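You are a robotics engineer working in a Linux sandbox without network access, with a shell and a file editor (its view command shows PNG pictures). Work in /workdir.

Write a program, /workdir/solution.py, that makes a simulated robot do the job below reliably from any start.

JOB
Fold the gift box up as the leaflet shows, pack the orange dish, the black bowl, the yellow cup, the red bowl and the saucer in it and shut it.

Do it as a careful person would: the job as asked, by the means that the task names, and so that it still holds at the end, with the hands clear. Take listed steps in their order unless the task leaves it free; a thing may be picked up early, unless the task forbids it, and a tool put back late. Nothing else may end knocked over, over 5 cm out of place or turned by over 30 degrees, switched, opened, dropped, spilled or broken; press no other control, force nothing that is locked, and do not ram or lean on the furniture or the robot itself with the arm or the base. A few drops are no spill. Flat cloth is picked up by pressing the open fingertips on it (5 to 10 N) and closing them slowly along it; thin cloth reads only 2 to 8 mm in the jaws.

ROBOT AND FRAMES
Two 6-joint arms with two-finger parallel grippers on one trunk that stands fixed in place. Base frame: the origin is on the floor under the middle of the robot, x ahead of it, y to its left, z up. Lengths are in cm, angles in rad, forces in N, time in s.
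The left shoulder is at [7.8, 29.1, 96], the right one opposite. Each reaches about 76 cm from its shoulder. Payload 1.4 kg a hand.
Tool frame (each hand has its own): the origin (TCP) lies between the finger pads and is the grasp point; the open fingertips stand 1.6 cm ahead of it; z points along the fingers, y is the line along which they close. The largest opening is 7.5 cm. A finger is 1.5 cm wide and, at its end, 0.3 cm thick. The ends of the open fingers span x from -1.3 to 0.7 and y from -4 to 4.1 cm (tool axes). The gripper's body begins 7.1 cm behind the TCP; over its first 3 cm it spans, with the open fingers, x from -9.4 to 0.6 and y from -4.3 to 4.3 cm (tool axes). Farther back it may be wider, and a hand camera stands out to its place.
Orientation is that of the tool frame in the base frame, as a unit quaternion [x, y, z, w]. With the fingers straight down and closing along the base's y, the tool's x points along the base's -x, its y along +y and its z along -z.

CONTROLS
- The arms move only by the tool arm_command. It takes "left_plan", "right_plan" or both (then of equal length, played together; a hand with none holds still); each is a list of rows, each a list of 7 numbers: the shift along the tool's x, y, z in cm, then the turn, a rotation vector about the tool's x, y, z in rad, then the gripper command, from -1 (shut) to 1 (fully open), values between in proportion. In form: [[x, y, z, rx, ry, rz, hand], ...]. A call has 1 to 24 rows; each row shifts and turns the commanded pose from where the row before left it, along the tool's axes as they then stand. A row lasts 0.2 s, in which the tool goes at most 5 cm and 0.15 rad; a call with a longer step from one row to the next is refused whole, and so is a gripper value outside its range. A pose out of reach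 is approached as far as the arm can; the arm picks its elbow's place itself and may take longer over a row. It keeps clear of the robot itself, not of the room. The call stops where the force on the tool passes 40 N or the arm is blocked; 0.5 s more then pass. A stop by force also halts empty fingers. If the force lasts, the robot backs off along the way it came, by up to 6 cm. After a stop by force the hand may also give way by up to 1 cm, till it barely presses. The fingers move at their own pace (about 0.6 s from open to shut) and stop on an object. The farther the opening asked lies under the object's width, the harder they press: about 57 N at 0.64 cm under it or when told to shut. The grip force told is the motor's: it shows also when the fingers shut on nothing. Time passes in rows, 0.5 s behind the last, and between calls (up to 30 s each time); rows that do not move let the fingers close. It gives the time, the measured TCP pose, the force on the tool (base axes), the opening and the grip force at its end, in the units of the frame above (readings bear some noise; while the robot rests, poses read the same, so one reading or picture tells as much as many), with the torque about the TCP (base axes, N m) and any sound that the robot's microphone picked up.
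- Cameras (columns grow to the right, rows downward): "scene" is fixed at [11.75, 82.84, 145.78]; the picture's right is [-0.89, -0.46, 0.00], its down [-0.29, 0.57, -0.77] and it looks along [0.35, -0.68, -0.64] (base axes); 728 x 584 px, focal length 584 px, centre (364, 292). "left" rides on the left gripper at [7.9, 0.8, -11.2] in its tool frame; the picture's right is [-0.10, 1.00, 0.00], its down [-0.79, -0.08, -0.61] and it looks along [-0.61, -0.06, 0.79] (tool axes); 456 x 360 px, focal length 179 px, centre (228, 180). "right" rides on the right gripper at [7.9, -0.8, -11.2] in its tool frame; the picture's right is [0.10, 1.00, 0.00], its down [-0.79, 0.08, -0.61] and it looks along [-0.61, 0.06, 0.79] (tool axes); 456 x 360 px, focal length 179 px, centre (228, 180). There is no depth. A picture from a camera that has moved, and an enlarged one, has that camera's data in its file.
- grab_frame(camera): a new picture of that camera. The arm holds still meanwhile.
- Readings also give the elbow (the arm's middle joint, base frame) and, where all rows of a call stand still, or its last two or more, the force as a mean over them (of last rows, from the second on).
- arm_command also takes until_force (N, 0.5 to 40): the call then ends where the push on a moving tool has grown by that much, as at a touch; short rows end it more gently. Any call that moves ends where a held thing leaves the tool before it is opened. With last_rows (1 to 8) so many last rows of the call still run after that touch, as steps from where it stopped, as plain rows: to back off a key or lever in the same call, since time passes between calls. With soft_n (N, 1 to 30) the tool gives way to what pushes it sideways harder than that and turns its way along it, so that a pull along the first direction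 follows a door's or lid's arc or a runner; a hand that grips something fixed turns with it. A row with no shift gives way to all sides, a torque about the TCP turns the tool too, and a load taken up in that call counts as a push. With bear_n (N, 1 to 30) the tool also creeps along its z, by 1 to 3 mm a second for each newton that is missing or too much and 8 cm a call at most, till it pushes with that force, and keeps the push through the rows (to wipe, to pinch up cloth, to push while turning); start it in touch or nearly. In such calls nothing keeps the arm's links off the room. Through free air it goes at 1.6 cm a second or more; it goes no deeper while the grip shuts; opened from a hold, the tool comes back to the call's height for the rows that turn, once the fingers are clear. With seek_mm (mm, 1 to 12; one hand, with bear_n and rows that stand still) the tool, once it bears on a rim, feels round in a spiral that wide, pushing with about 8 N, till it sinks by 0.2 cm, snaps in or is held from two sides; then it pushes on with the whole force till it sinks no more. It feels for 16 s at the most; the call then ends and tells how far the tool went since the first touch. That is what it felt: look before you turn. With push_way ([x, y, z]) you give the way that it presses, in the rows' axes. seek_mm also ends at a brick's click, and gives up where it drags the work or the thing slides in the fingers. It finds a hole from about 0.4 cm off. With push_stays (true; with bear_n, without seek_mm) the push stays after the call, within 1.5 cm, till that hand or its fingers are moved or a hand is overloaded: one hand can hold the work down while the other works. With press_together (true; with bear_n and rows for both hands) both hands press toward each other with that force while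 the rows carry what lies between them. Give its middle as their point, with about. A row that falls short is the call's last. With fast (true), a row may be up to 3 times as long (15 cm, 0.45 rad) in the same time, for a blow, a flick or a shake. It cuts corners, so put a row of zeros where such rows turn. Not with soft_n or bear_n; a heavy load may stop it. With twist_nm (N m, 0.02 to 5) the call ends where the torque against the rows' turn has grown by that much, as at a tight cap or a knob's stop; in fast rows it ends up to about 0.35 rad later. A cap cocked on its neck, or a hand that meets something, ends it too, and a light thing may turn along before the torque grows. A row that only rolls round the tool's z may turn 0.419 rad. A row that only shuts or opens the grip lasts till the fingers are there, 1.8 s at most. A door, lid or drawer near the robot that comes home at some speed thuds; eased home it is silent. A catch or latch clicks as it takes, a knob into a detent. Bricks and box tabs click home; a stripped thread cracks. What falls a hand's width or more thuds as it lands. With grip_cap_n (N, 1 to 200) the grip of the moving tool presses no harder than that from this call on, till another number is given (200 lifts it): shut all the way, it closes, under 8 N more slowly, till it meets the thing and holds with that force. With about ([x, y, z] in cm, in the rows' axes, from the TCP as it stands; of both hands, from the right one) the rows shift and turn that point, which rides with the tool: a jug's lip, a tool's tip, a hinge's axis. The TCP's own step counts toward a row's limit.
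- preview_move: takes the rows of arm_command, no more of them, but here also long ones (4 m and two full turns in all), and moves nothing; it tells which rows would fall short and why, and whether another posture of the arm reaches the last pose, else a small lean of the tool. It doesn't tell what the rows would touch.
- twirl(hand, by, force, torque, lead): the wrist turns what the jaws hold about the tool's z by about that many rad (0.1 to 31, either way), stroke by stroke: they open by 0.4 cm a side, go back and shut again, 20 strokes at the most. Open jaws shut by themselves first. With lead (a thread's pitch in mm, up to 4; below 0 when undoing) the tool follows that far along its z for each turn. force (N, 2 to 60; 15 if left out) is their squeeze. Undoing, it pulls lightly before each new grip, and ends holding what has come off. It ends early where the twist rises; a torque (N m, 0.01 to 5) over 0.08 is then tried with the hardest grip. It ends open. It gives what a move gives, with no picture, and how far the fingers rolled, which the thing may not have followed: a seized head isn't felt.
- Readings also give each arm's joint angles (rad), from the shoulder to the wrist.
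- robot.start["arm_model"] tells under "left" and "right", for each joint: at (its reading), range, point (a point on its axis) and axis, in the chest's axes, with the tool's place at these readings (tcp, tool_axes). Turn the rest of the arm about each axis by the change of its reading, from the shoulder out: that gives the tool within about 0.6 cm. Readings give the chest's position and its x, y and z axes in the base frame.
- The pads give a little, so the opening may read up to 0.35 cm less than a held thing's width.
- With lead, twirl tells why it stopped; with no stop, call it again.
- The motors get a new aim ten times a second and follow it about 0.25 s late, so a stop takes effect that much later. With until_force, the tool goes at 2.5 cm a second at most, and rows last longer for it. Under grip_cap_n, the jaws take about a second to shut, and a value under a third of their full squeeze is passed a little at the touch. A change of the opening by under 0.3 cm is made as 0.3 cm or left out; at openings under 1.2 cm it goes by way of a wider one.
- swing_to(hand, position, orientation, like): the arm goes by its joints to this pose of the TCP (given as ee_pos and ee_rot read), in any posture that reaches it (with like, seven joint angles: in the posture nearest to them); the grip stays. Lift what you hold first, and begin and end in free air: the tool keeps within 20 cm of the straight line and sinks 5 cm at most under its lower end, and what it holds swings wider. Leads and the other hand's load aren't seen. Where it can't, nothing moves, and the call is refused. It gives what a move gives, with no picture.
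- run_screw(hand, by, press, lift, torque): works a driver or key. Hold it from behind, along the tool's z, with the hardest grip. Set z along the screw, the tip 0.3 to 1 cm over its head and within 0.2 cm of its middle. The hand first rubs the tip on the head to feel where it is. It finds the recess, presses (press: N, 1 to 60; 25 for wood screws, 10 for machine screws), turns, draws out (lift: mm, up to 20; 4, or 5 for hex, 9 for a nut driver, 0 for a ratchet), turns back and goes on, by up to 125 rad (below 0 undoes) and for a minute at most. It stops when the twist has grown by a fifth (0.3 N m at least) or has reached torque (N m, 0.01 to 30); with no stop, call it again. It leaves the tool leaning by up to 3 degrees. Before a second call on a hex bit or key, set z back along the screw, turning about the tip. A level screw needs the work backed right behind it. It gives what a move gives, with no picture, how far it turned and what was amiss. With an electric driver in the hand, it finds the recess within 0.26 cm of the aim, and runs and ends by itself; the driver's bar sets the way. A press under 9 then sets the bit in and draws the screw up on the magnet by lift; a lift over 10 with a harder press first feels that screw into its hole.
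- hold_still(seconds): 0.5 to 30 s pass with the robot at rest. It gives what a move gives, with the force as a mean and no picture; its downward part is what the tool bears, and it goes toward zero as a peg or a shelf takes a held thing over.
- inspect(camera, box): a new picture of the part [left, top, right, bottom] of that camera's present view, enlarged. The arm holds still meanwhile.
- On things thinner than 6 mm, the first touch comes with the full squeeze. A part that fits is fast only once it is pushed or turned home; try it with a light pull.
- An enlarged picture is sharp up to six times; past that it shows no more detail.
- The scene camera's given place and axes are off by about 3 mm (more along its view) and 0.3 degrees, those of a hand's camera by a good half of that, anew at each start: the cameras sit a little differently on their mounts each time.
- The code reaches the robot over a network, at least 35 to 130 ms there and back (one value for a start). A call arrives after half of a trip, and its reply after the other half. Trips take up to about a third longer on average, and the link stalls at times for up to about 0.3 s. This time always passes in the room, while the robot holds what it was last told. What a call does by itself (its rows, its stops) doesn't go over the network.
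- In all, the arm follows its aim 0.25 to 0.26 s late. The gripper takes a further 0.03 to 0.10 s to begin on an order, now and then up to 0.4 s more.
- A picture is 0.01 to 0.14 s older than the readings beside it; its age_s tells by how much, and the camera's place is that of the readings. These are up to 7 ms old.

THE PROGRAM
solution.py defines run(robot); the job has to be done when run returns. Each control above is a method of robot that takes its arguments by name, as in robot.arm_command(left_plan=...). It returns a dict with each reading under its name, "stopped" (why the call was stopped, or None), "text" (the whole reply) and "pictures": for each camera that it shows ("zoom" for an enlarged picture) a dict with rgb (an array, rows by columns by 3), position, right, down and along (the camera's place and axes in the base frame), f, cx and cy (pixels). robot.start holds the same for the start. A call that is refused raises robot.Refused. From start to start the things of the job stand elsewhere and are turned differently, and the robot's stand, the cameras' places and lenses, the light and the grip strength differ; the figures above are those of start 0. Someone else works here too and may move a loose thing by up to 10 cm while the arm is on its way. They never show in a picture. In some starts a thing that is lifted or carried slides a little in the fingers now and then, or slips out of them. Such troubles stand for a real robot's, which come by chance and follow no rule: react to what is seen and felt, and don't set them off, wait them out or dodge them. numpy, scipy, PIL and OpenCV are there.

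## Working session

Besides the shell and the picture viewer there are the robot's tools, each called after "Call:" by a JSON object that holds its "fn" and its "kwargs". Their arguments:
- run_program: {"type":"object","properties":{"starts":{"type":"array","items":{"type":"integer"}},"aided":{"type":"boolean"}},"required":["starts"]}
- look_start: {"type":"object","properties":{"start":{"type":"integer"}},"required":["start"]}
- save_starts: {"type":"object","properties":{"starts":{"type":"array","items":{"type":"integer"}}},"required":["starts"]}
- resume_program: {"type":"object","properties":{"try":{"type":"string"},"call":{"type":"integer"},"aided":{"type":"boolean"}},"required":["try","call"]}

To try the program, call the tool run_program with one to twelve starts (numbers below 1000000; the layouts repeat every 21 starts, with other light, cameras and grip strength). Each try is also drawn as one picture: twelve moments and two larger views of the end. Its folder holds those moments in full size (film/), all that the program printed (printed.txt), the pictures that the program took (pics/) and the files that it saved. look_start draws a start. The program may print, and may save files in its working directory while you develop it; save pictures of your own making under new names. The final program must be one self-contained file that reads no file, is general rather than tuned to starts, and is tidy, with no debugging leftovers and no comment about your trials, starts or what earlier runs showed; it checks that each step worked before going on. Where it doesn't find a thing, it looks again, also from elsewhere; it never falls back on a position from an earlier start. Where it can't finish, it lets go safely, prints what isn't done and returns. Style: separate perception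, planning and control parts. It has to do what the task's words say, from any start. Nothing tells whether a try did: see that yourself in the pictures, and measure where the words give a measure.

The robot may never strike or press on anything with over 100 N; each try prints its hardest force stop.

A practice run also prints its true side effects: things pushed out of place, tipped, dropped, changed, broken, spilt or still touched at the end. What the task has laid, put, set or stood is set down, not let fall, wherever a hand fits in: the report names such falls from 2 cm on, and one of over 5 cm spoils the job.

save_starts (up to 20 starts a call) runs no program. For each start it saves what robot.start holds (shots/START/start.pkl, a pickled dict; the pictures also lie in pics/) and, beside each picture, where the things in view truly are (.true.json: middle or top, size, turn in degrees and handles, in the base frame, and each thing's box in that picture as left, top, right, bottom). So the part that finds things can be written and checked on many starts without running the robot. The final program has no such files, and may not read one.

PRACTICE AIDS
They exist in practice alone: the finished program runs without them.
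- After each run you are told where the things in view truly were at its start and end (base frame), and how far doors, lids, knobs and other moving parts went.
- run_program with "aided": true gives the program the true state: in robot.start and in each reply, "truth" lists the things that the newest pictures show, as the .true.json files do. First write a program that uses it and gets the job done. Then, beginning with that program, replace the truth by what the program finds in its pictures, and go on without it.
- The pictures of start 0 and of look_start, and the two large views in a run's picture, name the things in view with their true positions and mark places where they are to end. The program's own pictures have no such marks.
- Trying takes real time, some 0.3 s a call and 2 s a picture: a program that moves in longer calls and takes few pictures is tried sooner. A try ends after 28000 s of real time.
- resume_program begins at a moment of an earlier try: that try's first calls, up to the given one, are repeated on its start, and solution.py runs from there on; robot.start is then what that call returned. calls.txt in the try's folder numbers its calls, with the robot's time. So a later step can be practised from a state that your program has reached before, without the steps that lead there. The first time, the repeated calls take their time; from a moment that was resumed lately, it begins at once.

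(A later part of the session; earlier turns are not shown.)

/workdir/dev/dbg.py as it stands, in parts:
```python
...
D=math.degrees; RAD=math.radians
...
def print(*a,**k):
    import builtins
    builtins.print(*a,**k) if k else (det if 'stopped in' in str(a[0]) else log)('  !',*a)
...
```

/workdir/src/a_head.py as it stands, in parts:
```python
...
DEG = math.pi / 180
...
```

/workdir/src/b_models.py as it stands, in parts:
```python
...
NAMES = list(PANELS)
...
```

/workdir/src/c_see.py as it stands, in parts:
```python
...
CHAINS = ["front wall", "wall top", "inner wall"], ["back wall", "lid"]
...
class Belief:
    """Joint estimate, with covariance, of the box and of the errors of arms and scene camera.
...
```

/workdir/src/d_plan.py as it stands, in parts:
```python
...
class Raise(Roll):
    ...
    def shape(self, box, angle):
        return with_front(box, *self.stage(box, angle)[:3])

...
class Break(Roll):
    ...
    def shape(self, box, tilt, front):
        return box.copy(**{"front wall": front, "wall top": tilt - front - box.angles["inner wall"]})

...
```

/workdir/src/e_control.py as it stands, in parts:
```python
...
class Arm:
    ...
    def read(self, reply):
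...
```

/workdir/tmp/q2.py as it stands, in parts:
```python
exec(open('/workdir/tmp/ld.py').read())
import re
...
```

```bash
cd /workdir && cat dev/dbg.py && cat dev/mk.sh dev/mk2.sh tmp/full.py tmp/ld.py tmp/ed.py dev/lib.py
```

```text
import pickle, traceback, base64, time, json, zlib, sys, types
np.set_printoptions(precision=2, suppress=True, linewidth=200)
LOG=open('log.txt','w'); DET=open('detail.txt','w')
def det(*a): print(*a,file=DET,flush=True)
def log(*a): print(*a,file=LOG,flush=True); det(*a)
D=math.degrees; RAD=math.radians
def overlay(box,view):
    z=2 if view.rgb.shape[1]<500 else 1.25
    im=cv2.resize(view.rgb,None,fx=z,fy=z,interpolation=cv2.INTER_CUBIC).copy()
    index,points,across,miss,w=match_rims(box,view,3)
    for p,m,ww in zip(view.project(points)[0],miss,w):
        cv2.circle(im,tuple(((p+.5)*z*4).astype(int).tolist()),5,(0,255,0) if ww>.2 and abs(m)<1.5*(1 if z==2 else 2) else (255,0,0),-1,cv2.LINE_AA,2)
    return im
class Spy:
    def __init__(s,robot,n): s.r=robot; s.n=n; s.start=robot.start; s.Refused=robot.Refused; s.truth={}; s.fresh={}; s.t=0; s.upd(robot.start)
    def upd(s,r):
        if r.get('truth'):
            s.fresh={t['name']:t for t in r['truth']}; s.truth.update(s.fresh)
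        s.t=r.get('t',s.t)
    def __getattr__(s,name):
        def f(**k):
            s.n+=1
            r=getattr(s.r,name)(**k); s.upd(r)
            if r.get('stopped'): (det if 'left the tool' in r['stopped'] else log)('  ',s.n,'STOP',r['stopped'][11:62])
            for l in r['text'].split('\n'):
                if any(w in l for w in('click','heard','short','thud')) and name!='preview_move': log('  ',s.n,'TXT',l.replace('out of reach, approached as far as the arm can','SHORT')[:130])
            return r
        return f
def tname(n): return 'gift box '+n.replace('near','left').replace('far','right').replace('wing','lid wing').replace('flap','lid flap')
def short(n): return 'Fw' if n=='far wing' else ''.join(w[0] for w in n.split()) if ' ' in n else n
def state_line(rig,names=None,truth=None):
    b=rig.box; T=truth or rig.robot.fresh; t=T.get('gift box'); out=[]
    for n in NAMES[1:]:
        now=T.get(tname(n),{}).get('now'); a=D(b.angles[n])
        if (names is None and abs(a)>3 and not 83<a<93) or n in (names or ()) or (now is not None and abs(now-a)>(5 if names is None else 7) and n not in('wall top','inner wall')):
            out.append(f"{short(n)} {a:.0f}"+(f"±{D(rig.belief.spread(n)):.0f}" if rig.belief.spread(n)>.04 else '')+(f"/{now:.0f}" if now is not None else ''))
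    return f"{b.x:.0f},{b.y:.0f},{D(b.yaw):.0f}"+(f"(e{math.hypot(t['centre'][0]-b.x,t['centre'][1]-b.y):.1f})"+(f" tilt{t['tilt']}" if t['tilt']>2 else '') if t else '')+' '+' '.join(out)
def show(rig,hand,goal):
    a=rig.arms[hand]; b=rig.box; at=goal.at
    det(f"   {rig.robot.n} {hand[0]} at",b.local(a.point(at)).round(1),'goal',b.local(goal.point).round(1),'drot',np.degrees(b.rot.T@rotvec_of(a.pose()[1]@goal.rot.T)).round(),'F',(b.rot.T@a.load(at)).round(),'o',a.opening,a.squeeze,rig.devs[hand].split(']')[1])
def freeze(job):
    r=job.rig.robot; job.rig.robot=None; pic=job.rig.scene_picture; job.rig.scene_picture={**pic,'rgb':np.zeros_like(pic['rgb'])}
    try: return pickle.dumps((r.n,r.truth,job))
    finally: job.rig.robot=r; job.rig.scene_picture=pic
_m=sys.modules.setdefault('sol',types.ModuleType('sol'))
for _k,_v in list(globals().items()):
    if isinstance(_v,type) and _v.__module__==Job.__module__: setattr(_m,_k,_v)
for _k,_v in vars(_m).items():
    if isinstance(_v,type): _v.__module__='sol'
def mark(job,tag=''):
    open(f's{job.rig.robot.n}.pkl','wb').write(zlib.compress(freeze(job)))
    if tag: log('MARK',job.rig.robot.n,tag)
def tfold(rig,n): return RAD(rig.robot.truth[tname(n)]['now'])
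_update=Belief.update
def update(self,view,*a,**k):
    rig=JOB.rig; before=(self.mean.copy(),self.cov.copy()); ok=_update(self,view,*a,**k); f=self.last_fit
    d={k:v for k,v in vars(view).items() if k not in('log','rgb')}
    open(f'v{rig.robot.n:04d}.pkl','wb').write(zlib.compress(pickle.dumps((before,d,cv2.imencode('.png',view.rgb)[1],rig.robot.fresh,self.mean,self.locked,self.contents))))
    det(f" {rig.robot.n} {'look' if ok else 'NOFIT'} {'scene' if view.rgb.shape[1]>500 else 'hand'} sh{f.share:.2f}/{f.matched}/{f.surprise:.0f}",state_line(rig))
    if not ok: NOFIT.append(rig.robot.n)
    cv2.imwrite(f'o{rig.robot.n:04d}.jpg',overlay(rig.box,view)[...,::-1],[1,85])
    return ok
NOFIT=[]
Belief.update=update
_spot=Packing.spot_dish
def spot(self,hand,name,around,half):
    view=self.rig.view(hand); score,centre=self.room.sighting(view,colour_kinds(view),DISHES[name],around,(half,half)); centre=vec(*centre); t=self.rig.robot.fresh.get(name)
    det(f' {self.rig.robot.n} spot {name} {score:.2f}',centre.round(1),t and (t['centre'],t.get('tilt')))
    im=cv2.resize(view.rgb,None,fx=2,fy=2,interpolation=cv2.INTER_CUBIC)
    for p in view.project(centre+DISHES[name].points)[0]: cv2.circle(im,tuple(((p+.5)*8).astype(int).tolist()),5,(0,255,0),-1,cv2.LINE_AA,2)
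    cv2.imwrite(f'o{self.rig.robot.n:04d}.jpg',im[...,::-1],[1,85])
    return centre if score>0.2+0.02*half else None
Packing.spot_dish=spot
_move=Rig.move
def move(self,goals,speed=10.0,free=False,**k):
    _move(self,goals,speed,free,**k)
    if not free:
        for h in goals: show(self,h,goals[h][-1])
Rig.move=move
_play=Rig.play
def play(self,plans,**k):
    n0=self.robot.n; ends={h:self.arms[h].aim_pose for h in plans}
    def dev(h,pose): a=self.arms[h]; return f"{h[0]} dev {(pose[0]-a.read_pose[0]).round(1)} {np.linalg.norm(pose[0]-a.read_pose[0]):.1f} {np.linalg.norm(rotvec_of(pose[1]@a.read_pose[1].T)):.2f} W{np.linalg.norm(a.wrench[:3]):.0f}"
    try: _play(self,plans,**k)
    except Setback as e:
        if 'stopped in row' in str(e) and 'left the' not in str(e):
            row=int(str(e).split()[3])+24*(self.robot.n-n0-1)
            for h,rows in plans.items():
                t,R=ends[h]
                for r in rows[row:][::-1]: R=R@turn(r[3:6]).T; t=t-R@vec(*r[:3])
                log('     ',dev(h,(t,R)),row,len(rows))
        raise
    self.devs={h:dev(h,ends[h]) for h in plans}
Rig.play=play
def print(*a,**k):
    import builtins
    builtins.print(*a,**k) if k else (det if 'stopped in' in str(a[0]) else log)('  !',*a)
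_carry_out=Job.carry_out
def carry_out(self,task):
    r=self.rig.robot; mark(self); w=task.way; n,t=r.n,r.t; NOFIT.clear()
    head=f"{n} {type(task).__name__} {short(task.name)} {w.hand[0]}({','.join(f'{x:.1f}' for x in w.style if np.ndim(x)==0)})"
    det('##',head,task.holder and task.holder.style)
    try: _carry_out(self,task)
    finally:
        extra=''
        if task.name in DISHES:
            c=self.room.dishes.get(task.name); T=r.truth.get(task.name)
            extra=f" at {None if c is None else self.box.local(c).round(1)} want {np.round(w.style[0][:2],1)}"+(f" true {self.box.local(T['centre']).round(1)} tilt {T.get('tilt')}" if T else '')
        if isinstance(task,(Drag,Slide)): extra=f"want {(task.path[-1]*vec(1,1,57.3)).round()} yaw/{r.fresh.get('gift box',{}).get('yaw')}"
        names=FRONT if isinstance(task,Roll) else ['back wall','lid'] if isinstance(task,(Lift,Push,Press)) else [task.name]
        log(head,f'{r.t-t:.0f}s',state_line(self.rig,names),extra,f'nofit{sorted(set(NOFIT))}' if NOFIT else '')
Job.carry_out=carry_out
def peek(job,tag,hand,names=('front wall','wall top','inner wall'),cams=('scene',)):
    f={}
    for c in (*cams,hand): job.rig.call('grab_frame',camera=c); f.update(job.rig.robot.fresh)
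    a=job.arms[hand]; b=job.box; t=f.get('gift box',{})
    log(f"  {job.rig.robot.n} t{job.rig.robot.t:.0f} {tag}",' '.join(f"{short(n)} {f[tname(n)]['now']:.0f}" for n in names if tname(n) in f),t.get('centre'),t.get('yaw'),t.get('tilt'),f"S{a.squeeze:.0f} o{a.opening:.2f}",b.local(a.point(a.goal.at)).round(1),b.local(a.goal.point).round(1),(b.rot.T@a.load(a.goal.at)).round())
def main(job): job.work()
def run(robot):
    global JOB
    t0=time.time()
    try:
        if STATE:
            n,truth,JOB=min((pickle.loads(zlib.decompress(base64.b64decode(x))) for x in ([STATE] if isinstance(STATE,str) else STATE)),key=lambda m:sum(np.abs(a.read_pose[0]-robot.start[h+'_ee_pos']).sum() for h,a in m[2].arms.items())); JOB.rig.robot=Spy(robot,n); JOB.rig.robot.truth=truth
            for a in JOB.arms.values():
                if hasattr(a,'sag'): a.aim=a.aim-a.sag; a.aim_pose=forward(a.hand,a.aim); del a.sag
        else:
            JOB=Job(Spy(robot,0)); JOB.survey(); log('begin',state_line(JOB.rig),list(JOB.room.dishes))
        main(JOB)
    except Exception: log(traceback.format_exc()[-500:])
    log(f'end {JOB.rig.robot.n} t{JOB.rig.robot.t:.0f} wall {time.time()-t0:.0f}')
_learn=Arm.note_free
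def learn(self):
    lag=self.aim-self.q-JOINT_SLACK*self.heading
    if abs(lag).max()>0.025: det(f'  {JOB.rig.robot.n} RESYNC',self.hand[0],(lag*1000).round())
    _learn(self)
Arm.note_free=learn
#!/bin/bash
# usage: mk.sh body.py [run call]
cd /workdir
cat src/[a-y]_*.py dev/dbg.py > solution.py
if [ -n "$2" ]; then echo "STATE='$(base64 -w0 runs/$(printf %03d $2)_*$4/s$3.pkl)'" >> solution.py; else echo "STATE=None" >> solution.py; fi
cat $1 >> solution.py
python3 -m py_compile solution.py
#!/bin/bash
# usage: mk2.sh body.py run:start:call ...
cd /workdir
cat src/[a-y]_*.py dev/dbg.py > solution.py
body=$1; shift
echo "STATE=[" >> solution.py
for a in "$@"; do IFS=: read r s c <<< "$a"; echo "'$(base64 -w0 runs/$(printf %03d $r)_start$s/s$c.pkl)'," >> solution.py; done
echo "]" >> solution.py
cat $body >> solution.py
python3 -m py_compile solution.py; ls -la solution.py
def main(job):
    orig=Job.step
    def step(self):
        if self.rig.robot.n>1050: raise SystemError
        return orig(self)
    Job.step=step
    job.work()
exec(open('/workdir/dev/off.py').read())
import zlib,types
_m=sys.modules.setdefault('sol',types.ModuleType('sol'))
for _k,_v in list(globals().items()):
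    if isinstance(_v,type): setattr(_m,_k,_v)
def mark(run,start,n): return pickle.loads(zlib.decompress(open(f'/workdir/runs/{run:03d}_start{start}/s{n}.pkl','rb').read()))
def sub(path, old, new, count=1):
    p='/workdir/src/'+path; s=open(p).read()
    assert s.count(old)>=1, ('missing', path, old[:60])
    assert count!=1 or s.count(old)==1, ('many', path, old[:60])
    open(p,'w').write(s.replace(old,new))
def between(path, first, last, new):
    """replace from the start of `first` up to (not including) `last`"""
    p='/workdir/src/'+path; s=open(p).read()
    assert s.count(first)==1, ('first', s.count(first), first[:60])
    i=s.index(first); j=s.index(last,i+len(first)) if last else len(s)
    open(p,'w').write(s[:i]+new+s[j:])
import glob,json,pickle,sys,time
for f in sorted(glob.glob('/workdir/src/[a-y]_*.py')): exec(compile(open(f).read(),f,'exec'))
from PIL import Image
sys.path.insert(0,'/workdir/dev')
from util import sheet,last,run as rundir,load
np.set_printoptions(precision=2, suppress=True, linewidth=200)
D=math.degrees
def overlay(box,view,z=1.5):
    im=cv2.resize(view.rgb,None,fx=z,fy=z,interpolation=cv2.INTER_CUBIC).copy()
    h=cv2.resize(view.hidden,None,fx=z,fy=z,interpolation=cv2.INTER_NEAREST)
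    im[h>0]=im[h>0]*0.6+vec(0,0,70)
    index,points,across,miss,w=match_rims(box,view,3)
    for p,m,ww in zip(view.project(points)[0],miss,w):
        cv2.circle(im,tuple(((p+.5)*z*4).astype(int).tolist()),5,(0,255,0) if ww>.2 and abs(m)<1.5 else (255,0,0),-1,cv2.LINE_AA,2)
    return im
class R0:
    def __init__(s,n):
        s.start=pickle.load(open(f'/workdir/shots/{n}/start.pkl','rb'))
        s.truth={t['name']:t for c in('left','right','scene') for t in (lambda j:j if isinstance(j,list) else j['things'])(json.load(open(f'/workdir/shots/{n}/pics/000_{c}.true.json')))}
```

```bash
cd /workdir && cp -r src src_bak9 && cat > tmp/jumps.py <<'E'
exec(open('/workdir/tmp/ld.py').read())
def tname(n): return 'gift box '+n.replace('near','left').replace('far','right').replace('wing','lid wing').replace('flap','lid flap')
for d in sorted(glob.glob('/workdir/runs/08[3-6]_start*')):
    for f in sorted(glob.glob(d+'/v*.pkl')):
        try: (m0,c0),vd,png,fresh,m1,locked,cont=pickle.loads(zlib.decompress(open(f,'rb').read()))
        except Exception as e: continue
        out=[]
        for n in NAMES[1:]:
            if n in CHAINS[0][1:]: continue
            i=Belief.INDEX[n]
            if c0[i,i]**.5<0.06 and abs(m1[i]-m0[i])>15*DEG:
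                t=fresh.get(tname(n),{}).get('now'); out.append(f"{n} {D(m0[i]):.0f}->{D(m1[i]):.0f}/{t}")
        if out: print(d[-11:],f[-9:],'scene' if vd['hidden'].shape[0]>500 else 'hand',out)
E
python3 tmp/jumps.py; grep -n "DISHES\b" -A8 src/b_models.py | sed -n 1,40p; grep -n "CAMERA_PLACE\|CLEAR_SIGHT\|def arm_base" src/b_models.py; cat src/a_head.py | sed -n 1,86p
```

```text
086_start21 v0547.pkl hand ['flap 80->21/75.3']
086_start22 v0270.pkl hand ['flap 0->127/None']
086_start22 v0320.pkl hand ['flap 126->1/None']
086_start25 v0654.pkl hand ['back wall 90->43/None', 'lid 90->26/27.3']
086_start32 v0336.pkl hand ['near front ear 103->83/89.6']
353:DISHES = {dish.name: dish for dish in (
354-    Dish("orange dish", 5.0, 1.9, 3.2, (0.57, -0.5, -0.2), (0.14, 0.14, 0.35)),
355-    Dish("black bowl", 4.4, 2.0, 2.4, (0.08, -0.08, -0.95), (0.07, 0.07, 0.4)),
356-    Dish("yellow cup", 4.0, 2.2, 3.5, (0.29, -0.87, -0.35), (0.1, 0.25, 0.45)),
357-    Dish("red bowl", 4.8, 2.0, 2.8, (0.84, -0.18, -0.45), (0.2, 0.09, 0.35)),
358-    Dish("saucer", 5.4, 1.6, 4.0, (0.08, -0.14, 0.46), (0.05, 0.05, 0.22)))}
359-
360-
361-class Leaflet:
17:CAMERA_PLACE = vec(7.9, 0, -11.2)
18:CLEAR_SIGHT = vec(-0.38, 0, 0.92)                           # from the camera, past the fingertips
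21:def arm_base(hand):
"""Fold a mailer box from its flat blank, pack five dishes in it and shut it.

Parts: models (arm, hand, box), perception, planning, control and the job itself.
Lengths are in cm, forces in N and angles in rad unless a name or a comment says degrees.
"""
import contextlib
import copy
import itertools
import math
from collections import Counter

import cv2
import numpy as np
from scipy.ndimage import uniform_filter
from scipy.spatial import ConvexHull, cKDTree
from scipy.spatial.transform import Rotation

TABLE = 74.0
UP = np.array([0.0, 0.0, 1.0])
HANDS = {"left": 1.0, "right": -1.0}
OTHER = {"left": "right", "right": "left"}
DEG = math.pi / 180
SQUARE = math.pi / 2


class Failed(Exception):
    """The job can't be finished."""


class Setback(Exception):
    """A step has gone wrong and has to be planned anew."""


class Changed(Setback):
    """Things aren't as the plan took them to be."""


def vec(*values):
    return np.array(values, float)


def unit(v):
    v = np.asarray(v, float)
    return v / np.linalg.norm(v)


def turn(rotvec):
    """Rotation matrix of a rotation vector."""
    return cv2.Rodrigues(np.asarray(rotvec, float))[0]


def rotvec_of(matrix):
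    return Rotation.from_matrix(matrix).as_rotvec()


def rx(a):
    return turn((a, 0, 0))


def ry(a):
    return turn((0, a, 0))


def rz(a):
    return turn((0, 0, a))


def axes(z, x):
    """Orientation with the given z axis and its x axis as near to x as can be."""
    z = unit(z)
    x = unit(np.asarray(x, float) - np.dot(x, z) * z)
    return np.stack([x, np.cross(z, x), z], 1)


def dot(a, b):
    return (a * b).sum(-1)


def steps(first, last, step):
    """Evenly spaced values after first, up to last, at most a step apart."""
    return np.linspace(first, last, math.ceil(abs(last - first) / step + 1e-6) + 1)[1:]


def wrap(a):
    return (a + math.pi) % (2 * math.pi) - math.pi
```

```bash
cd /workdir && for d in runs/08[0-6]_start*; do [ -f $d/detail.txt ] && awk -v d=$d '/^## /{f=($3=="Draw")} f&&/ at /{print d, $0}' $d/detail.txt; done | sed 's/goal.*\] o / o /' | cut -c1-110 | awk '{print}' | head -70
```

```text
runs/080_start20    560 r at [ 28.1 -34.9   1.6]  o 1.83 0.1  5.7 0.14 W8
runs/080_start20    562 r at [ 28.9 -34.9   2.2]  o 1.85 0.1  1.2 0.02 W9
runs/080_start20    563 r at [ 28.9 -34.9   1.9]  o 0.37 21.5  1.0 0.01 W2
runs/080_start20    570 r at [-12.6 -27.7   2.4]  o 0.38 22.6  2.4 0.08 W8
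runs/080_start20    571 r at [-12.9 -27.6   2.3]  o 1.86 0.1  0.1 0.01 W1
runs/080_start20 554 Draw od r(0.5,0.4,1.0) 40s 44,0,1(e1.2)   at [-10.9 -26.5   0. ] want [-11.2 -26.3] true 
runs/080_start32    630 r at [ 16.7 -40.3   1.9]  o 1.82 0.0  5.3 0.13 W8
runs/080_start32    632 r at [ 18.  -40.6   2.1]  o 1.85 0.0  0.7 0.02 W12
runs/080_start32    633 r at [ 18.  -40.5   1.7]  o 0.45 22.8  1.7 0.03 W4
runs/080_start32    638 r at [ -8.2 -37.6   2.2]  o 0.45 23.0  2.8 0.10 W6
runs/080_start32    639 r at [ -8.3 -37.5   2.3]  o 1.9 0.1  1.1 0.02 W2
runs/080_start32 622 Draw bb r(0.0,0.5,1.0) 40s 47,-0,10(e0.4)   at [ -5.5 -38.2   0. ] want [ -6.5 -37.4] tru
runs/080_start32    708 l at [30.  27.1  1.4]  o 1.82 0.0  4.1 0.11 W7
runs/080_start32    710 l at [30.5 26.8  1.4]  o 1.85 0.1  1.4 0.03 W10
runs/080_start32    711 l at [30.7 26.9  1.5]  o 0.4 22.7  3.4 0.05 W8
runs/080_start32    716 l at [ 2.7 45.8  1.8]  o 0.4 23.2  1.8 0.05 W6
runs/080_start32    717 l at [ 2.7 45.7  1.9]  o 1.9 0.0  2.4 0.06 W3
runs/080_start32 702 Draw saucer l(0.0,0.4,1.0) 32s 47,-0,9(e0.3)   at [ 5.3 45.4  0. ] want [ 5.2 45.9] true 
runs/080_start39    592 r at [ 23.9 -22.8   2.9]  o 1.89 0.7  6.4 0.16 W9
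runs/080_start39    594 r at [ 23.7 -22.8   2.7]  o 1.87 0.4  1.3 0.01 W3
runs/080_start39    595 r at [ 24.  -22.7   3.3]  o 0.0 30.5  0.8 0.01 W2
runs/080_start39    599 r at [  1.2 -26.2   1.6]  o 0.0 31.1  1.2 0.03 W4
runs/080_start39    600 r at [  1.7 -26.3   1.7]  o 1.87 0.1  0.8 0.01 W5
runs/080_start39 585 Draw yc r(0.0,0.1,1.0) 34s 43,2,-0(e0.4)   at None want [  3.7 -25.7] true [ 27.6 -23.2  
runs/080_start39    613 r at [ 25.  -22.7   2.1]  o 2.02 0.0  5.7 0.14 W7
runs/080_start39    615 r at [ 25.4 -22.9   2.3]  o 2.05 0.1  1.5 0.03 W3
runs/080_start39    616 r at [ 25.5 -22.7   2.3]  o 0.44 22.7  1.1 0.02 W6
runs/080_start39    622 r at [  1.7 -25.7   3.4]  o 0.35 20.6  3.0 0.05 W13
runs/080_start39    623 r at [  1.1 -25.7   3.2]  o 1.91 0.1  0.4 0.01 W3
runs/080_start39 606 Draw yc r(0.0,0.1,1.0) 39s 43,2,-0(e0.4)   at [  3.4 -26.2  -0. ] want [  3.7 -25.7] true
runs/086_start21    908 l at [14.4 54.1  2.1]  o 1.76 0.0  6.0 0.15 W8
runs/086_start21    910 l at [14.9 54.1  2.6]  o 1.79 0.0  1.1 0.03 W3
runs/086_start21    911 l at [14.9 54.3  2.7]  o 0.0 0.1  1.6 0.02 W4
runs/086_start21    916 l at [-6.6 45.3  1.7]  o 0.0 0.0  3.0 0.10 W5
runs/086_start21    917 l at [-6.  45.3  2.1]  o 1.88 0.1  0.8 0.02 W2
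runs/086_start21 901 Draw rb l(0.3,0.5,1.0) 34s 47,4,-0(e0.5)   at None want [-4.3 46.1] true [18.8 53.8  1. ]
runs/086_start21    928 l at [14.4 54.4  2.1]  o 1.76 0.1  6.0 0.15 W8
runs/086_start21    930 l at [14.7 54.3  2.3]  o 1.79 0.1  1.5 0.03 W2
runs/086_start21    931 l at [14.8 54.3  2.4]  o 0.0 0.1  0.8 0.01 W6
runs/086_start21    937 l at [-6.9 45.3  1.7]  o 0.0 0.0  2.9 0.09 W6
runs/086_start21    938 l at [-6.6 45.6  2.1]  o 1.88 0.0  0.6 0.02 W3
runs/086_start21 923 Draw rb l(0.3,0.5,1.0) 34s 47,4,-0(e0.5)   at None want [-4.3 46.1] true [19. 54.  1.] ti
runs/086_start21    951 l at [14.6 54.2  2.1]  o 1.88 0.0  6.1 0.15 W8
runs/086_start21    953 l at [14.8 54.1  2.1]  o 1.88 0.1  1.6 0.03 W4
runs/086_start21    954 l at [14.7 54.   2.1]  o 0.0 39.4  0.7 0.01 W4
runs/086_start21    959 l at [-6.7 45.4  1.6]  o 0.0 39.5  2.9 0.09 W5
runs/086_start21    960 l at [-6.3 45.4  2.1]  o 1.88 0.2  0.7 0.03 W2
runs/086_start21 944 Draw rb l(0.3,0.5,1.0) 35s 47,4,-0(e0.5)   at None want [-4.3 46.1] true [19.3 54.   1. ]
runs/086_start21    972 l at [14.8 54.3  2.1]  o 2.02 0.1  6.1 0.15 W10
runs/086_start21    974 l at [14.8 54.1  2.1]  o 2.07 0.0  1.7 0.04 W4
runs/086_start21    975 l at [14.8 54.   2.3]  o 0.0 0.0  1.1 0.02 W3
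runs/086_start21    981 l at [-7.  45.2  1.7]  o 0.0 0.1  2.7 0.08 W3
runs/086_start21    982 l at [-6.8 45.1  2.1]  o 1.88 0.1  0.3 0.01 W2
runs/086_start21 966 Draw rb l(0.3,0.5,1.0) 35s 47,4,-0(e0.5)   at None want [-4.3 46.1] true [19.4 53.9  1. ]
runs/086_start21    995 l at [14.8 54.2  2.1]  o 1.74 0.0  6.1 0.15 W8
runs/086_start21    997 l at [15.1 54.5  2.4]  o 1.79 0.1  1.3 0.02 W7
runs/086_start21    998 l at [14.9 54.7  2.4]  o 0.0 0.0  0.5 0.01 W2
runs/086_start21    1004 l at [-6.5 44.6  1.6]  o 0.0 0.1  2.7 0.08 W8
runs/086_start21    1005 l at [-6.3 44.7  2.1]  o 1.88 0.0  0.4 0.01 W3
runs/086_start21 988 Draw rb l(0.5,0.5,1.0) 36s 47,4,-0(e0.5)   at None want [-4.3 46.1] true [19.5 54.   1. ]
runs/086_start21    1017 l at [14.8 54.3  2.1]  o 2.04 0.1  6.1 0.14 W8
runs/086_start21    1019 l at [14.9 54.4  2.2]  o 2.07 0.0  0.6 0.01 W6
runs/086_start21    1020 l at [14.9 54.4  2.1]  o 0.0 0.1  0.8 0.01 W2
runs/086_start21    1026 l at [-6.8 45.3  1.7]  o 0.0 0.1  2.9 0.08 W4
runs/086_start21    1027 l at [-6.4 45.2  2.1]  o 1.88 0.0  0.5 0.02 W2
runs/086_start21 1010 Draw rb l(0.3,0.5,1.0) 36s 47,4,-0(e0.5)   at None want [-4.3 46.1] true [19.5 54.   1. 
runs/086_start21    1041 l at [15.  54.3  2. ]  o 1.74 0.1  6.1 0.15 W7
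runs/086_start21    1043 l at [15.7 54.7  2.6]  o 1.79 0.1  1.4 0.03 W7
runs/086_start21    1044 l at [15.9 55.   2.9]  o 0.0 0.2  1.8 0.04 W3
runs/086_start21    1050 l at [-6.8 45.5  1.7]  o 0.0 0.1  3.0 0.09 W4
```

```bash
cd /workdir && python3 dev/c.py 086 21 | tail -42 | cut -c1-200; grep -l "thud" runs/0[6-8]*/log.txt | head -30; grep -h "left the tool" runs/08*/detail.txt | wc -l
```

```text
21: Pns6 Pns13 Bns54 Piw15 D D Pfs6 D D Pfs17 Bfs64 Ffs81 Ffs81 Fns80 Fns81 nfe87 Parb D D ffe87 nbe87 fbe86 @307Ra:48,4,21 @327Br:33,54,11 [click, click] @350Tu:90,83,96 @381Se:89,90,89 D Pnw20 Bnw64

runs/086_start21/log.txt
83
```

```bash
cd /workdir && tail -45 runs/086_start21/log.txt | cut -c1-220; ls runs/086_start21 | grep -v "^[osv][0-9]" ; ls runs/086_start21/film
```

```text
  ! pack the red bowl: the red bowl isn't in the hand
711 Pack rb l(1.0,0.6) 20s 47,4,-0(e0.5)   at None want [3.8 5. ] true [13.8 51.8  1. ] tilt 180 
  ! pack the red bowl: the red bowl isn't in the hand
729 Pack rb l(0.8,0.6) 20s 47,4,-0(e0.5)   at None want [3.8 5. ] true [14.1 52.   1. ] tilt 179 
745 Slide box r(3.1) 22s 47,0,10(e0.6)  want [47.  0. 10.] yaw/10.0 
  ! pack the red bowl: the red bowl isn't in the hand
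754 Pack rb l(0.3,0.6) 20s 47,0,10(e0.6)   at None want [3.8 5. ] true [23.8 52.3  1. ] tilt 180 
  ! pack the red bowl: the red bowl isn't in the hand
772 Pack rb l(0.3,0.7) 23s 47,0,10(e0.5)   at None want [3.8 5. ] true [23.9 52.3  1. ] tilt 180 
  ! pack the red bowl: the red bowl isn't in the hand
787 Pack rb l(0.3,0.7) 21s 47,0,10(e0.6)   at None want [3.8 5. ] true [25.3 52.4  1. ] tilt 180 
805 Slide box r(3.1) 16s 47,4,-0(e0.6)  want [47.  4.  0.] yaw/0.0 
  ! pack the red bowl: the red bowl isn't in the hand
814 Pack rb l(0.3,0.7) 21s 47,4,-0(e0.6)   at None want [3.8 5. ] true [16.8 52.4  1. ] tilt 180 
  ! pack the red bowl: the red bowl isn't in the hand
832 Pack rb l(0.3,0.7) 19s 47,4,-0(e0.5)   at None want [3.8 5. ] true [16.4 52.7  1. ] tilt 180 
  ! park the red bowl: the red bowl isn't in the hand
850 Park rb l(0.0,0.7) 21s 47,4,-0(e0.5)   at None want [-4.4 46.1] true [16.4 52.7  1. ] tilt 180 
  ! park the red bowl: the red bowl isn't in the hand
869 Park rb l(0.0,0.7) 21s 47,4,-0(e0.5)   at None want [-4.4 46.1] true [18.  53.1  1. ] tilt 180 
  ! park the red bowl: the red bowl isn't in the hand
886 Park rb l(0.0,0.7) 18s 47,4,-0(e0.5)   at None want [-2.3 42.1] true [18.8 53.8  1. ] tilt 180 
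901 Draw rb l(0.3,0.5,1.0) 34s 47,4,-0(e0.5)   at None want [-4.3 46.1] true [18.8 53.8  1. ] tilt 180 
923 Draw rb l(0.3,0.5,1.0) 34s 47,4,-0(e0.5)   at None want [-4.3 46.1] true [19. 54.  1.] tilt 180 
944 Draw rb l(0.3,0.5,1.0) 35s 47,4,-0(e0.5)   at None want [-4.3 46.1] true [19.3 54.   1. ] tilt 180 
966 Draw rb l(0.3,0.5,1.0) 35s 47,4,-0(e0.5)   at None want [-4.3 46.1] true [19.4 53.9  1. ] tilt 180 
988 Draw rb l(0.5,0.5,1.0) 36s 47,4,-0(e0.5)   at None want [-4.3 46.1] true [19.5 54.   1. ] tilt 180 
1010 Draw rb l(0.3,0.5,1.0) 36s 47,4,-0(e0.5)   at None want [-4.3 46.1] true [19.5 54.   1. ] tilt 180 
1033 Draw rb l(0.3,0.5,1.0) 37s 47,4,-0(e0.5)   at None want [-4.3 46.1] true [19.7 54.   1. ] tilt 180 
Traceback (most recent call last):
  File "solution.py", line 3484, in run
    main(JOB)
    ~~~~^^^^^
  File "solution.py", line 3500, in main
    job.work()
    ~~~~~~~~^^
  File "solution.py", line 3328, in work
    if not self.step():
           ~~~~~~~~~^^
  File "solution.py", line 3497, in step
    if self.rig.robot.n>1050: raise SystemError
                              ^^^^^^^^^^^^^^^^^
SystemError

end 1053 t2306 wall 2792
calls.txt
detail.txt
film
film.png
log.txt
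pics
printed.txt
solution.py
00_0s.png
01_111s.png
02_220s.png
03_441s.png
04_852s.png
05_1178s.png
06_1453s.png
07_1693s.png
08_1926s.png
09_2062s.png
10_2185s.png
11_2306s.png
```

```bash
cd /workdir && tail -62 runs/086_start21/log.txt | head -18 | cut -c1-220; awk '/^## /{f=($2>=660 && $2<=715)} f' runs/086_start21/detail.txt | cut -c1-200 | head -60
```

```text
505 Bend flap l(-3.5,-1.0,0.0) 24s 46,-0,0(e0.7) flap 63/63  
515 Flatten flap l(0.0,-1.0,-0.3,0.6) 24s 46,-0,0(e0.6) flap 75/76  
524 Lift bw l(0.0,-1.0,-0.3) 39s 46,-0,0(e0.6) bw 13 lid 0/-1  
541 Push lid l(0.0,-1.0,0.0,-0.8) 76s 47,-18,28(e0.5) bw 44/46 lid 3/1  nofit[554, 559, 560, 561, 562, 564, 565, 566]
567 Pack od r(5.5,0.0) 48s 47,-18,28(e0.3)   at [-3.8  4.9  0.3] want [-3.7  4.9] true [-3.4  4.6  1.2] tilt 0 
587 Pack bb r(0.8,0.0) 39s 47,-18,28(e0.4)   at [-4.6 -3.9  0.3] want [-3.7 -3.8] true [-4.  -4.1  1.3] tilt 0 
605 Pack yc r(5.0,0.7) 31s 47,-18,28(e0.4)   at [ 3.3 -3.3  0.3] want [ 3.6 -3.7] true [ 3.6 -3.1  1.4] tilt 0 
623 Slide box r(3.1) 18s 47,0,10(e0.4)  want [47.  0. 10.] yaw/9.0 
   644 TXT heard: thud
632 Pack rb l(3.9,0.0) 23s 47,0,10(e0.4)   at None want [3.8 5. ] true [21.9 52.4  1. ] tilt 180 
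  ! pack the red bowl: the red bowl isn't in the hand
650 Pack rb l(0.8,0.6) 22s 47,0,10(e0.6)   at None want [3.8 5. ] true [22.3 52.4  1. ] tilt 180 
  ! pack the red bowl: the red bowl isn't in the hand
668 Pack rb l(0.5,0.6) 22s 47,0,10(e0.6)   at None want [3.8 5. ] true [22.2 52.3  1. ] tilt 180 
685 Slide box r(3.1) 16s 47,4,-0(e0.5)  want [47.  4.  0.] yaw/0.0 
  ! pack the red bowl: the red bowl isn't in the hand
694 Pack rb l(1.0,0.6) 20s 47,4,-0(e0.5)   at None want [3.8 5. ] true [12.7 51.6  1. ] tilt 180 
  ! pack the red bowl: the red bowl isn't in the hand
## 668 Pack rb l(0.5,0.6) None
 671 spot red bowl 0.93 [57.6 55.3 74. ] ([59.7, 55.5, 75.0], 180)
 674 spot red bowl 0.93 [57.5 55.6 74. ] ([59.7, 55.5, 75.0], 180)
   675 l at [19.7 52.8  1.5] goal [20.  52.9  1.4] drot [0. 1. 0.] F [ 0.  0. -3.] o 7.48 0.1  4.0 0.08 W7
 676 spot red bowl 0.54 [57.4 55.5 74.1] ([59.7, 55.5, 75.0], 180)
   677 l at [19.8 52.7  1.6] goal [20.  52.8  2. ] drot [-0.  0.  0.] F [-0.  0.  1.] o 7.48 0.1  1.8 0.04 W2
   678 l at [20.  52.7  2.3] goal [20.  52.8  2. ] drot [-0.  0. -0.] F [ 1.  0. -2.] o 4.48 0.1  0.8 0.01 W2
  ! pack the red bowl: the red bowl isn't in the hand
668 Pack rb l(0.5,0.6) 22s 47,0,10(e0.6)   at None want [3.8 5. ] true [22.2 52.3  1. ] tilt 180 
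 681 look hand sh0.79/111/8 47,-0,10(e0.8) bw 39 flap 77/76 nw 99/96 Fw 94/96
 685 look hand sh0.76/125/4 47,0,10(e0.6) bw 39/37 flap 76 nw 99/96 Fw 94
## 685 Slide box r(3.1) None
 687 look hand sh0.86/108/1 47,0,10(e0.5) bw 38/37 flap 76 nw 99/96 Fw 94
   690 r at [-3.9 -8.2  3.6] goal [-4.  -8.3  3.4] drot [ 0. -1.  0.] F [-0. -0. -1.] o 0.87 57.4  2.0 0.04 W9
   691 r at [-4.7 -3.8  3.6] goal [-4.7 -3.6  3.4] drot [ 0. -0.  1.] F [ 0.  1. -1.] o 0.87 57.2  1.9 0.04 W10
   692 r at [-4.6 -3.7  3.6] goal [-4.6 -3.4  3.4] drot [-0. -0.  0.] F [ 0.  1. -1.] o 0.87 57.2  1.8 0.03 W7
 694 look hand sh0.81/108/0 47,4,-0(e0.5) bw 38/36 flap 76/76 nw 99 Fw 94
685 Slide box r(3.1) 16s 47,4,-0(e0.5)  want [47.  4.  0.] yaw/0.0 
## 694 Pack rb l(1.0,0.6) None
 697 spot red bowl 0.95 [57.5 55.7 74. ] ([59.7, 55.4, 75.0], 180)
 700 spot red bowl 0.94 [57.5 55.6 74. ] ([59.7, 55.4, 75.0], 180)
   701 l at [10.2 52.2  1.5] goal [10.5 51.7  1.4] drot [1. 0. 1.] F [ 0. -1. -4.] o 7.5 0.1  4.1 0.09 W8
 702 spot red bowl 0.50 [57.4 55.8 74. ] ([59.7, 55.4, 75.0], 180)
   703 l at [10.2 51.9  1.5] goal [10.4 51.9  1.9] drot [0. 0. 0.] F [-1. -0.  3.] o 7.5 0.1  1.6 0.02 W4
   704 l at [10.2 52.   2.1] goal [10.4 51.9  1.9] drot [0. 0. 0.] F [ 1.  0. -1.] o 4.51 0.0  1.0 0.02 W5
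  ! pack the red bowl: the red bowl isn't in the hand
694 Pack rb l(1.0,0.6) 20s 47,4,-0(e0.5)   at None want [3.8 5. ] true [12.7 51.6  1. ] tilt 180 
  706 RESYNC l [ -3.   9. -26.  17.  -1.  -2.]
 707 NOFIT hand sh0.00/0/0 47,4,-0(e0.5) bw 38/36 flap 76/76 nw 99/96 Fw 94/96
 708 look scene sh0.87/157/2 47,4,-0(e0.5) bw 38/36 flap 75/76 nw 99/96 Fw 94/96
 711 look hand sh0.84/166/10 47,4,-0(e0.5) bw 38/36 flap 75 nw 99/96 Fw 94/96
## 711 Pack rb l(1.0,0.6) None
 714 spot red bowl 0.93 [57.5 55.7 74. ] ([59.7, 55.5, 75.0], 180)
 718 spot red bowl 0.93 [57.5 55.7 74. ] ([59.7, 55.5, 75.0], 180)
   719 l at [ 9.7 52.1  1.5] goal [10.3 51.9  1.4] drot [1. 1. 1.] F [-1. -1. -1.] o 7.45 0.1  3.9 0.08 W6
 720 spot red bowl 0.57 [57.5 55.8 74.1] ([59.7, 55.5, 75.0], 180)
   721 l at [ 9.6 52.   1.5] goal [10.3 52.1  2. ] drot [-0.  1.  0.] F [-1. -0.  4.] o 7.45 0.0  0.7 0.02 W4
   722 l at [10.5 51.9  2.2] goal [10.3 52.1  2. ] drot [-0. -1.  0.] F [-0.  0.  0.] o 2.35 0.1  0.8 0.01 W11
  ! pack the red bowl: the red bowl isn't in the hand
711 Pack rb l(1.0,0.6) 20s 47,4,-0(e0.5)   at None want [3.8 5. ] true [13.8 51.8  1. ] tilt 180 
 724 NOFIT hand sh0.00/0/0 47,4,-0(e0.5) bw 38/36 flap 75/76 nw 99/96 Fw 94/96
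 725 look scene sh0.89/160/2 47,4,-0(e0.5) bw 38/36 flap 75/76 nw 99/96 Fw 94/96
 729 look hand sh0.87/171/7 47,4,-0(e0.5) bw 38/36 flap 75/76 nw 99/96 Fw 94/96
```

```bash
cd /workdir && awk '/^## /{f=($2==632)} f' runs/086_start21/detail.txt | cut -c1-200 | head -30; sed -n 638,650p runs/086_start21/calls.txt | cut -c1-200; sed -n 335,352p src/b_models.py; for s in 32 35 39 17 22 25 30 34 36; do awk -v s=$s '/^## /{f=($3=="Pack"||$3=="Park"); k=0} f&&/ at .* goal /{k++; if(k==3||k==4) printf "%s/%s ", $(NF-4), $(NF-3); if(k==4) printf "| "} END{print s}' runs/086_start$s/detail.txt; done
```

```text
## 632 Pack rb l(3.9,0.0) None
  634 RESYNC l [  0. -19.  57. -19.  -5.   2.]
 635 spot red bowl 0.97 [46.7 54.1 74. ] ([47.4, 53.7, 75.0], 0)
 638 spot red bowl 0.98 [46.7 54.1 74. ] ([47.4, 53.7, 75.0], 0)
   639 l at [ 8.6 53.3  1.2] goal [ 8.8 53.2  1.1] drot [ 0.  1. -0.] F [ 0. -0. -4.] o 7.5 0.1  2.4 0.03 W9
 640 spot red bowl 0.98 [46.8 54.1 74. ] ([47.4, 53.7, 75.0], 0)
   641 l at [ 8.5 52.8  1.5] goal [ 8.9 53.2  1.9] drot [-0.  1. -0.] F [0. 1. 3.] o 7.5 0.0  1.5 0.03 W4
   642 l at [ 9.2 53.3  2.1] goal [ 8.9 53.2  1.9] drot [ 0. -1.  0.] F [-0. -0. -0.] o 4.59 5.5  0.8 0.02 W8
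   644 STOP row 4 (left hand): the held thing left the tool; th
   644 TXT heard: thud
  ! pack the red bowl: stopped in row 4 (left hand): the held thing left the tool; the commanded pose is now the measured one
632 Pack rb l(3.9,0.0) 23s 47,0,10(e0.4)   at None want [3.8 5. ] true [21.9 52.4  1. ] tilt 180 
 646 look hand sh0.81/111/12 47,-0,10(e0.8) bw 39 flap 78/76 nw 99/96 Fw 95/96
 650 look hand sh0.72/117/5 47,0,10(e0.6) bw 39/37 flap 78 nw 99/96 Fw 94
638 1519.0 s grab_frame
639 1521.6 s arm_command
640 1521.8 s grab_frame
641 1523.2 s arm_command
642 1525.5 s arm_command
643 1527.2 s arm_command
644 1530.0 s arm_command
645 1533.7 s arm_command
646 1533.9 s grab_frame
647 1538.7 s arm_command
648 1543.3 s arm_command
649 1543.4 s grab_frame
650 1543.5 s grab_frame


# ======================================================================================
# Models: the dishes and the leaflet
# ======================================================================================

class Dish:
    """A round dish.  Its colour is log(R / G), log(B / G) and the log of its brightness over the table's."""

    def __init__(self, name, diameter, height, foot, colour, spread):
        self.name, self.radius, self.height = name, diameter / 2, height
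        self.colour, self.spread = vec(*colour), vec(*spread)
        self.flare = math.atan2((diameter - foot) / 2, height)
        circle = arm_plane(np.arange(20) * math.pi / 10)[0]
        self.points = np.vstack([circle * self.radius + height * UP, circle * foot / 2,
                                 circle * (0.3 * diameter + 0.2 * foot) + height / 2 * UP])


4.7/13.8 4.65/16.5 | 4.9/13.6 4.9/15.7 | 4.2/15.4 4.2/16.4 | 3.95/1.8 3.88/16.1 | 4.65/16.6 4.65/16.2 | 5.28/15.9 5.28/16.0 | 32
5.23/18.8 5.15/20.0 | 4.76/18.3 4.76/18.4 | 4.25/18.2 4.25/17.9 | 3.86/19.4 3.86/19.0 | 4.56/13.2 4.52/20.3 | 5.19/18.2 5.15/16.1 | 35
4.88/16.1 4.88/16.9 | 4.88/16.6 4.88/16.6 | 4.27/16.3 4.27/16.6 | 4.09/0.0 3.81/16.8 | 4.6/4.2 4.55/16.6 | 5.19/17.3 5.19/16.4 | 39
4.32/6.7 4.26/16.1 | 5.28/15.7 5.28/17.2 | 4.92/6.8 4.89/16.6 | 4.35/1.1 4.26/15.7 | 3.93/4.4 3.87/16.6 | 4.68/16.5 4.68/15.8 | 5.28/15.6 5.28/16.0 | 17
4.76/18.0 4.76/18.3 | 4.24/18.9 4.24/19.2 | 3.88/17.9 3.88/17.7 | 4.68/17.4 4.68/16.5 | 5.28/18.3 5.28/19.0 | 22
4.68/13.3 4.68/16.1 | 5.12/15.2 5.12/16.3 | 4.82/1.8 4.73/15.9 | 4.37/0.1 4.17/15.9 | 3.89/0.1 3.78/16.8 | 4.68/16.3 4.68/16.1 | 5.21/15.5 5.21/16.1 | 25
5.36/0.0 4.67/16.8 4.67/16.7 | 4.79/16.6 4.79/16.1 | 4.26/14.2 4.26/16.6 | 3.84/17.0 3.84/16.1 | 4.56/17.2 4.56/17.0 | 5.28/16.8 5.28/16.8 | 30
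4.8/0.6 4.68/16.3 | 4.86/14.7 4.86/16.8 | 4.29/17.0 4.29/17.2 | 3.84/12.9 3.81/16.2 | 4.77/13.1 4.68/16.3 | 5.13/16.0 5.13/16.5 | 34
5.23/18.2 5.23/17.9 | 4.87/19.4 4.87/18.9 | 4.26/18.0 4.26/17.9 | 3.84/17.0 3.84/17.2 | 4.66/16.0 4.66/16.5 | 5.14/17.8 5.14/17.8 | 36
```

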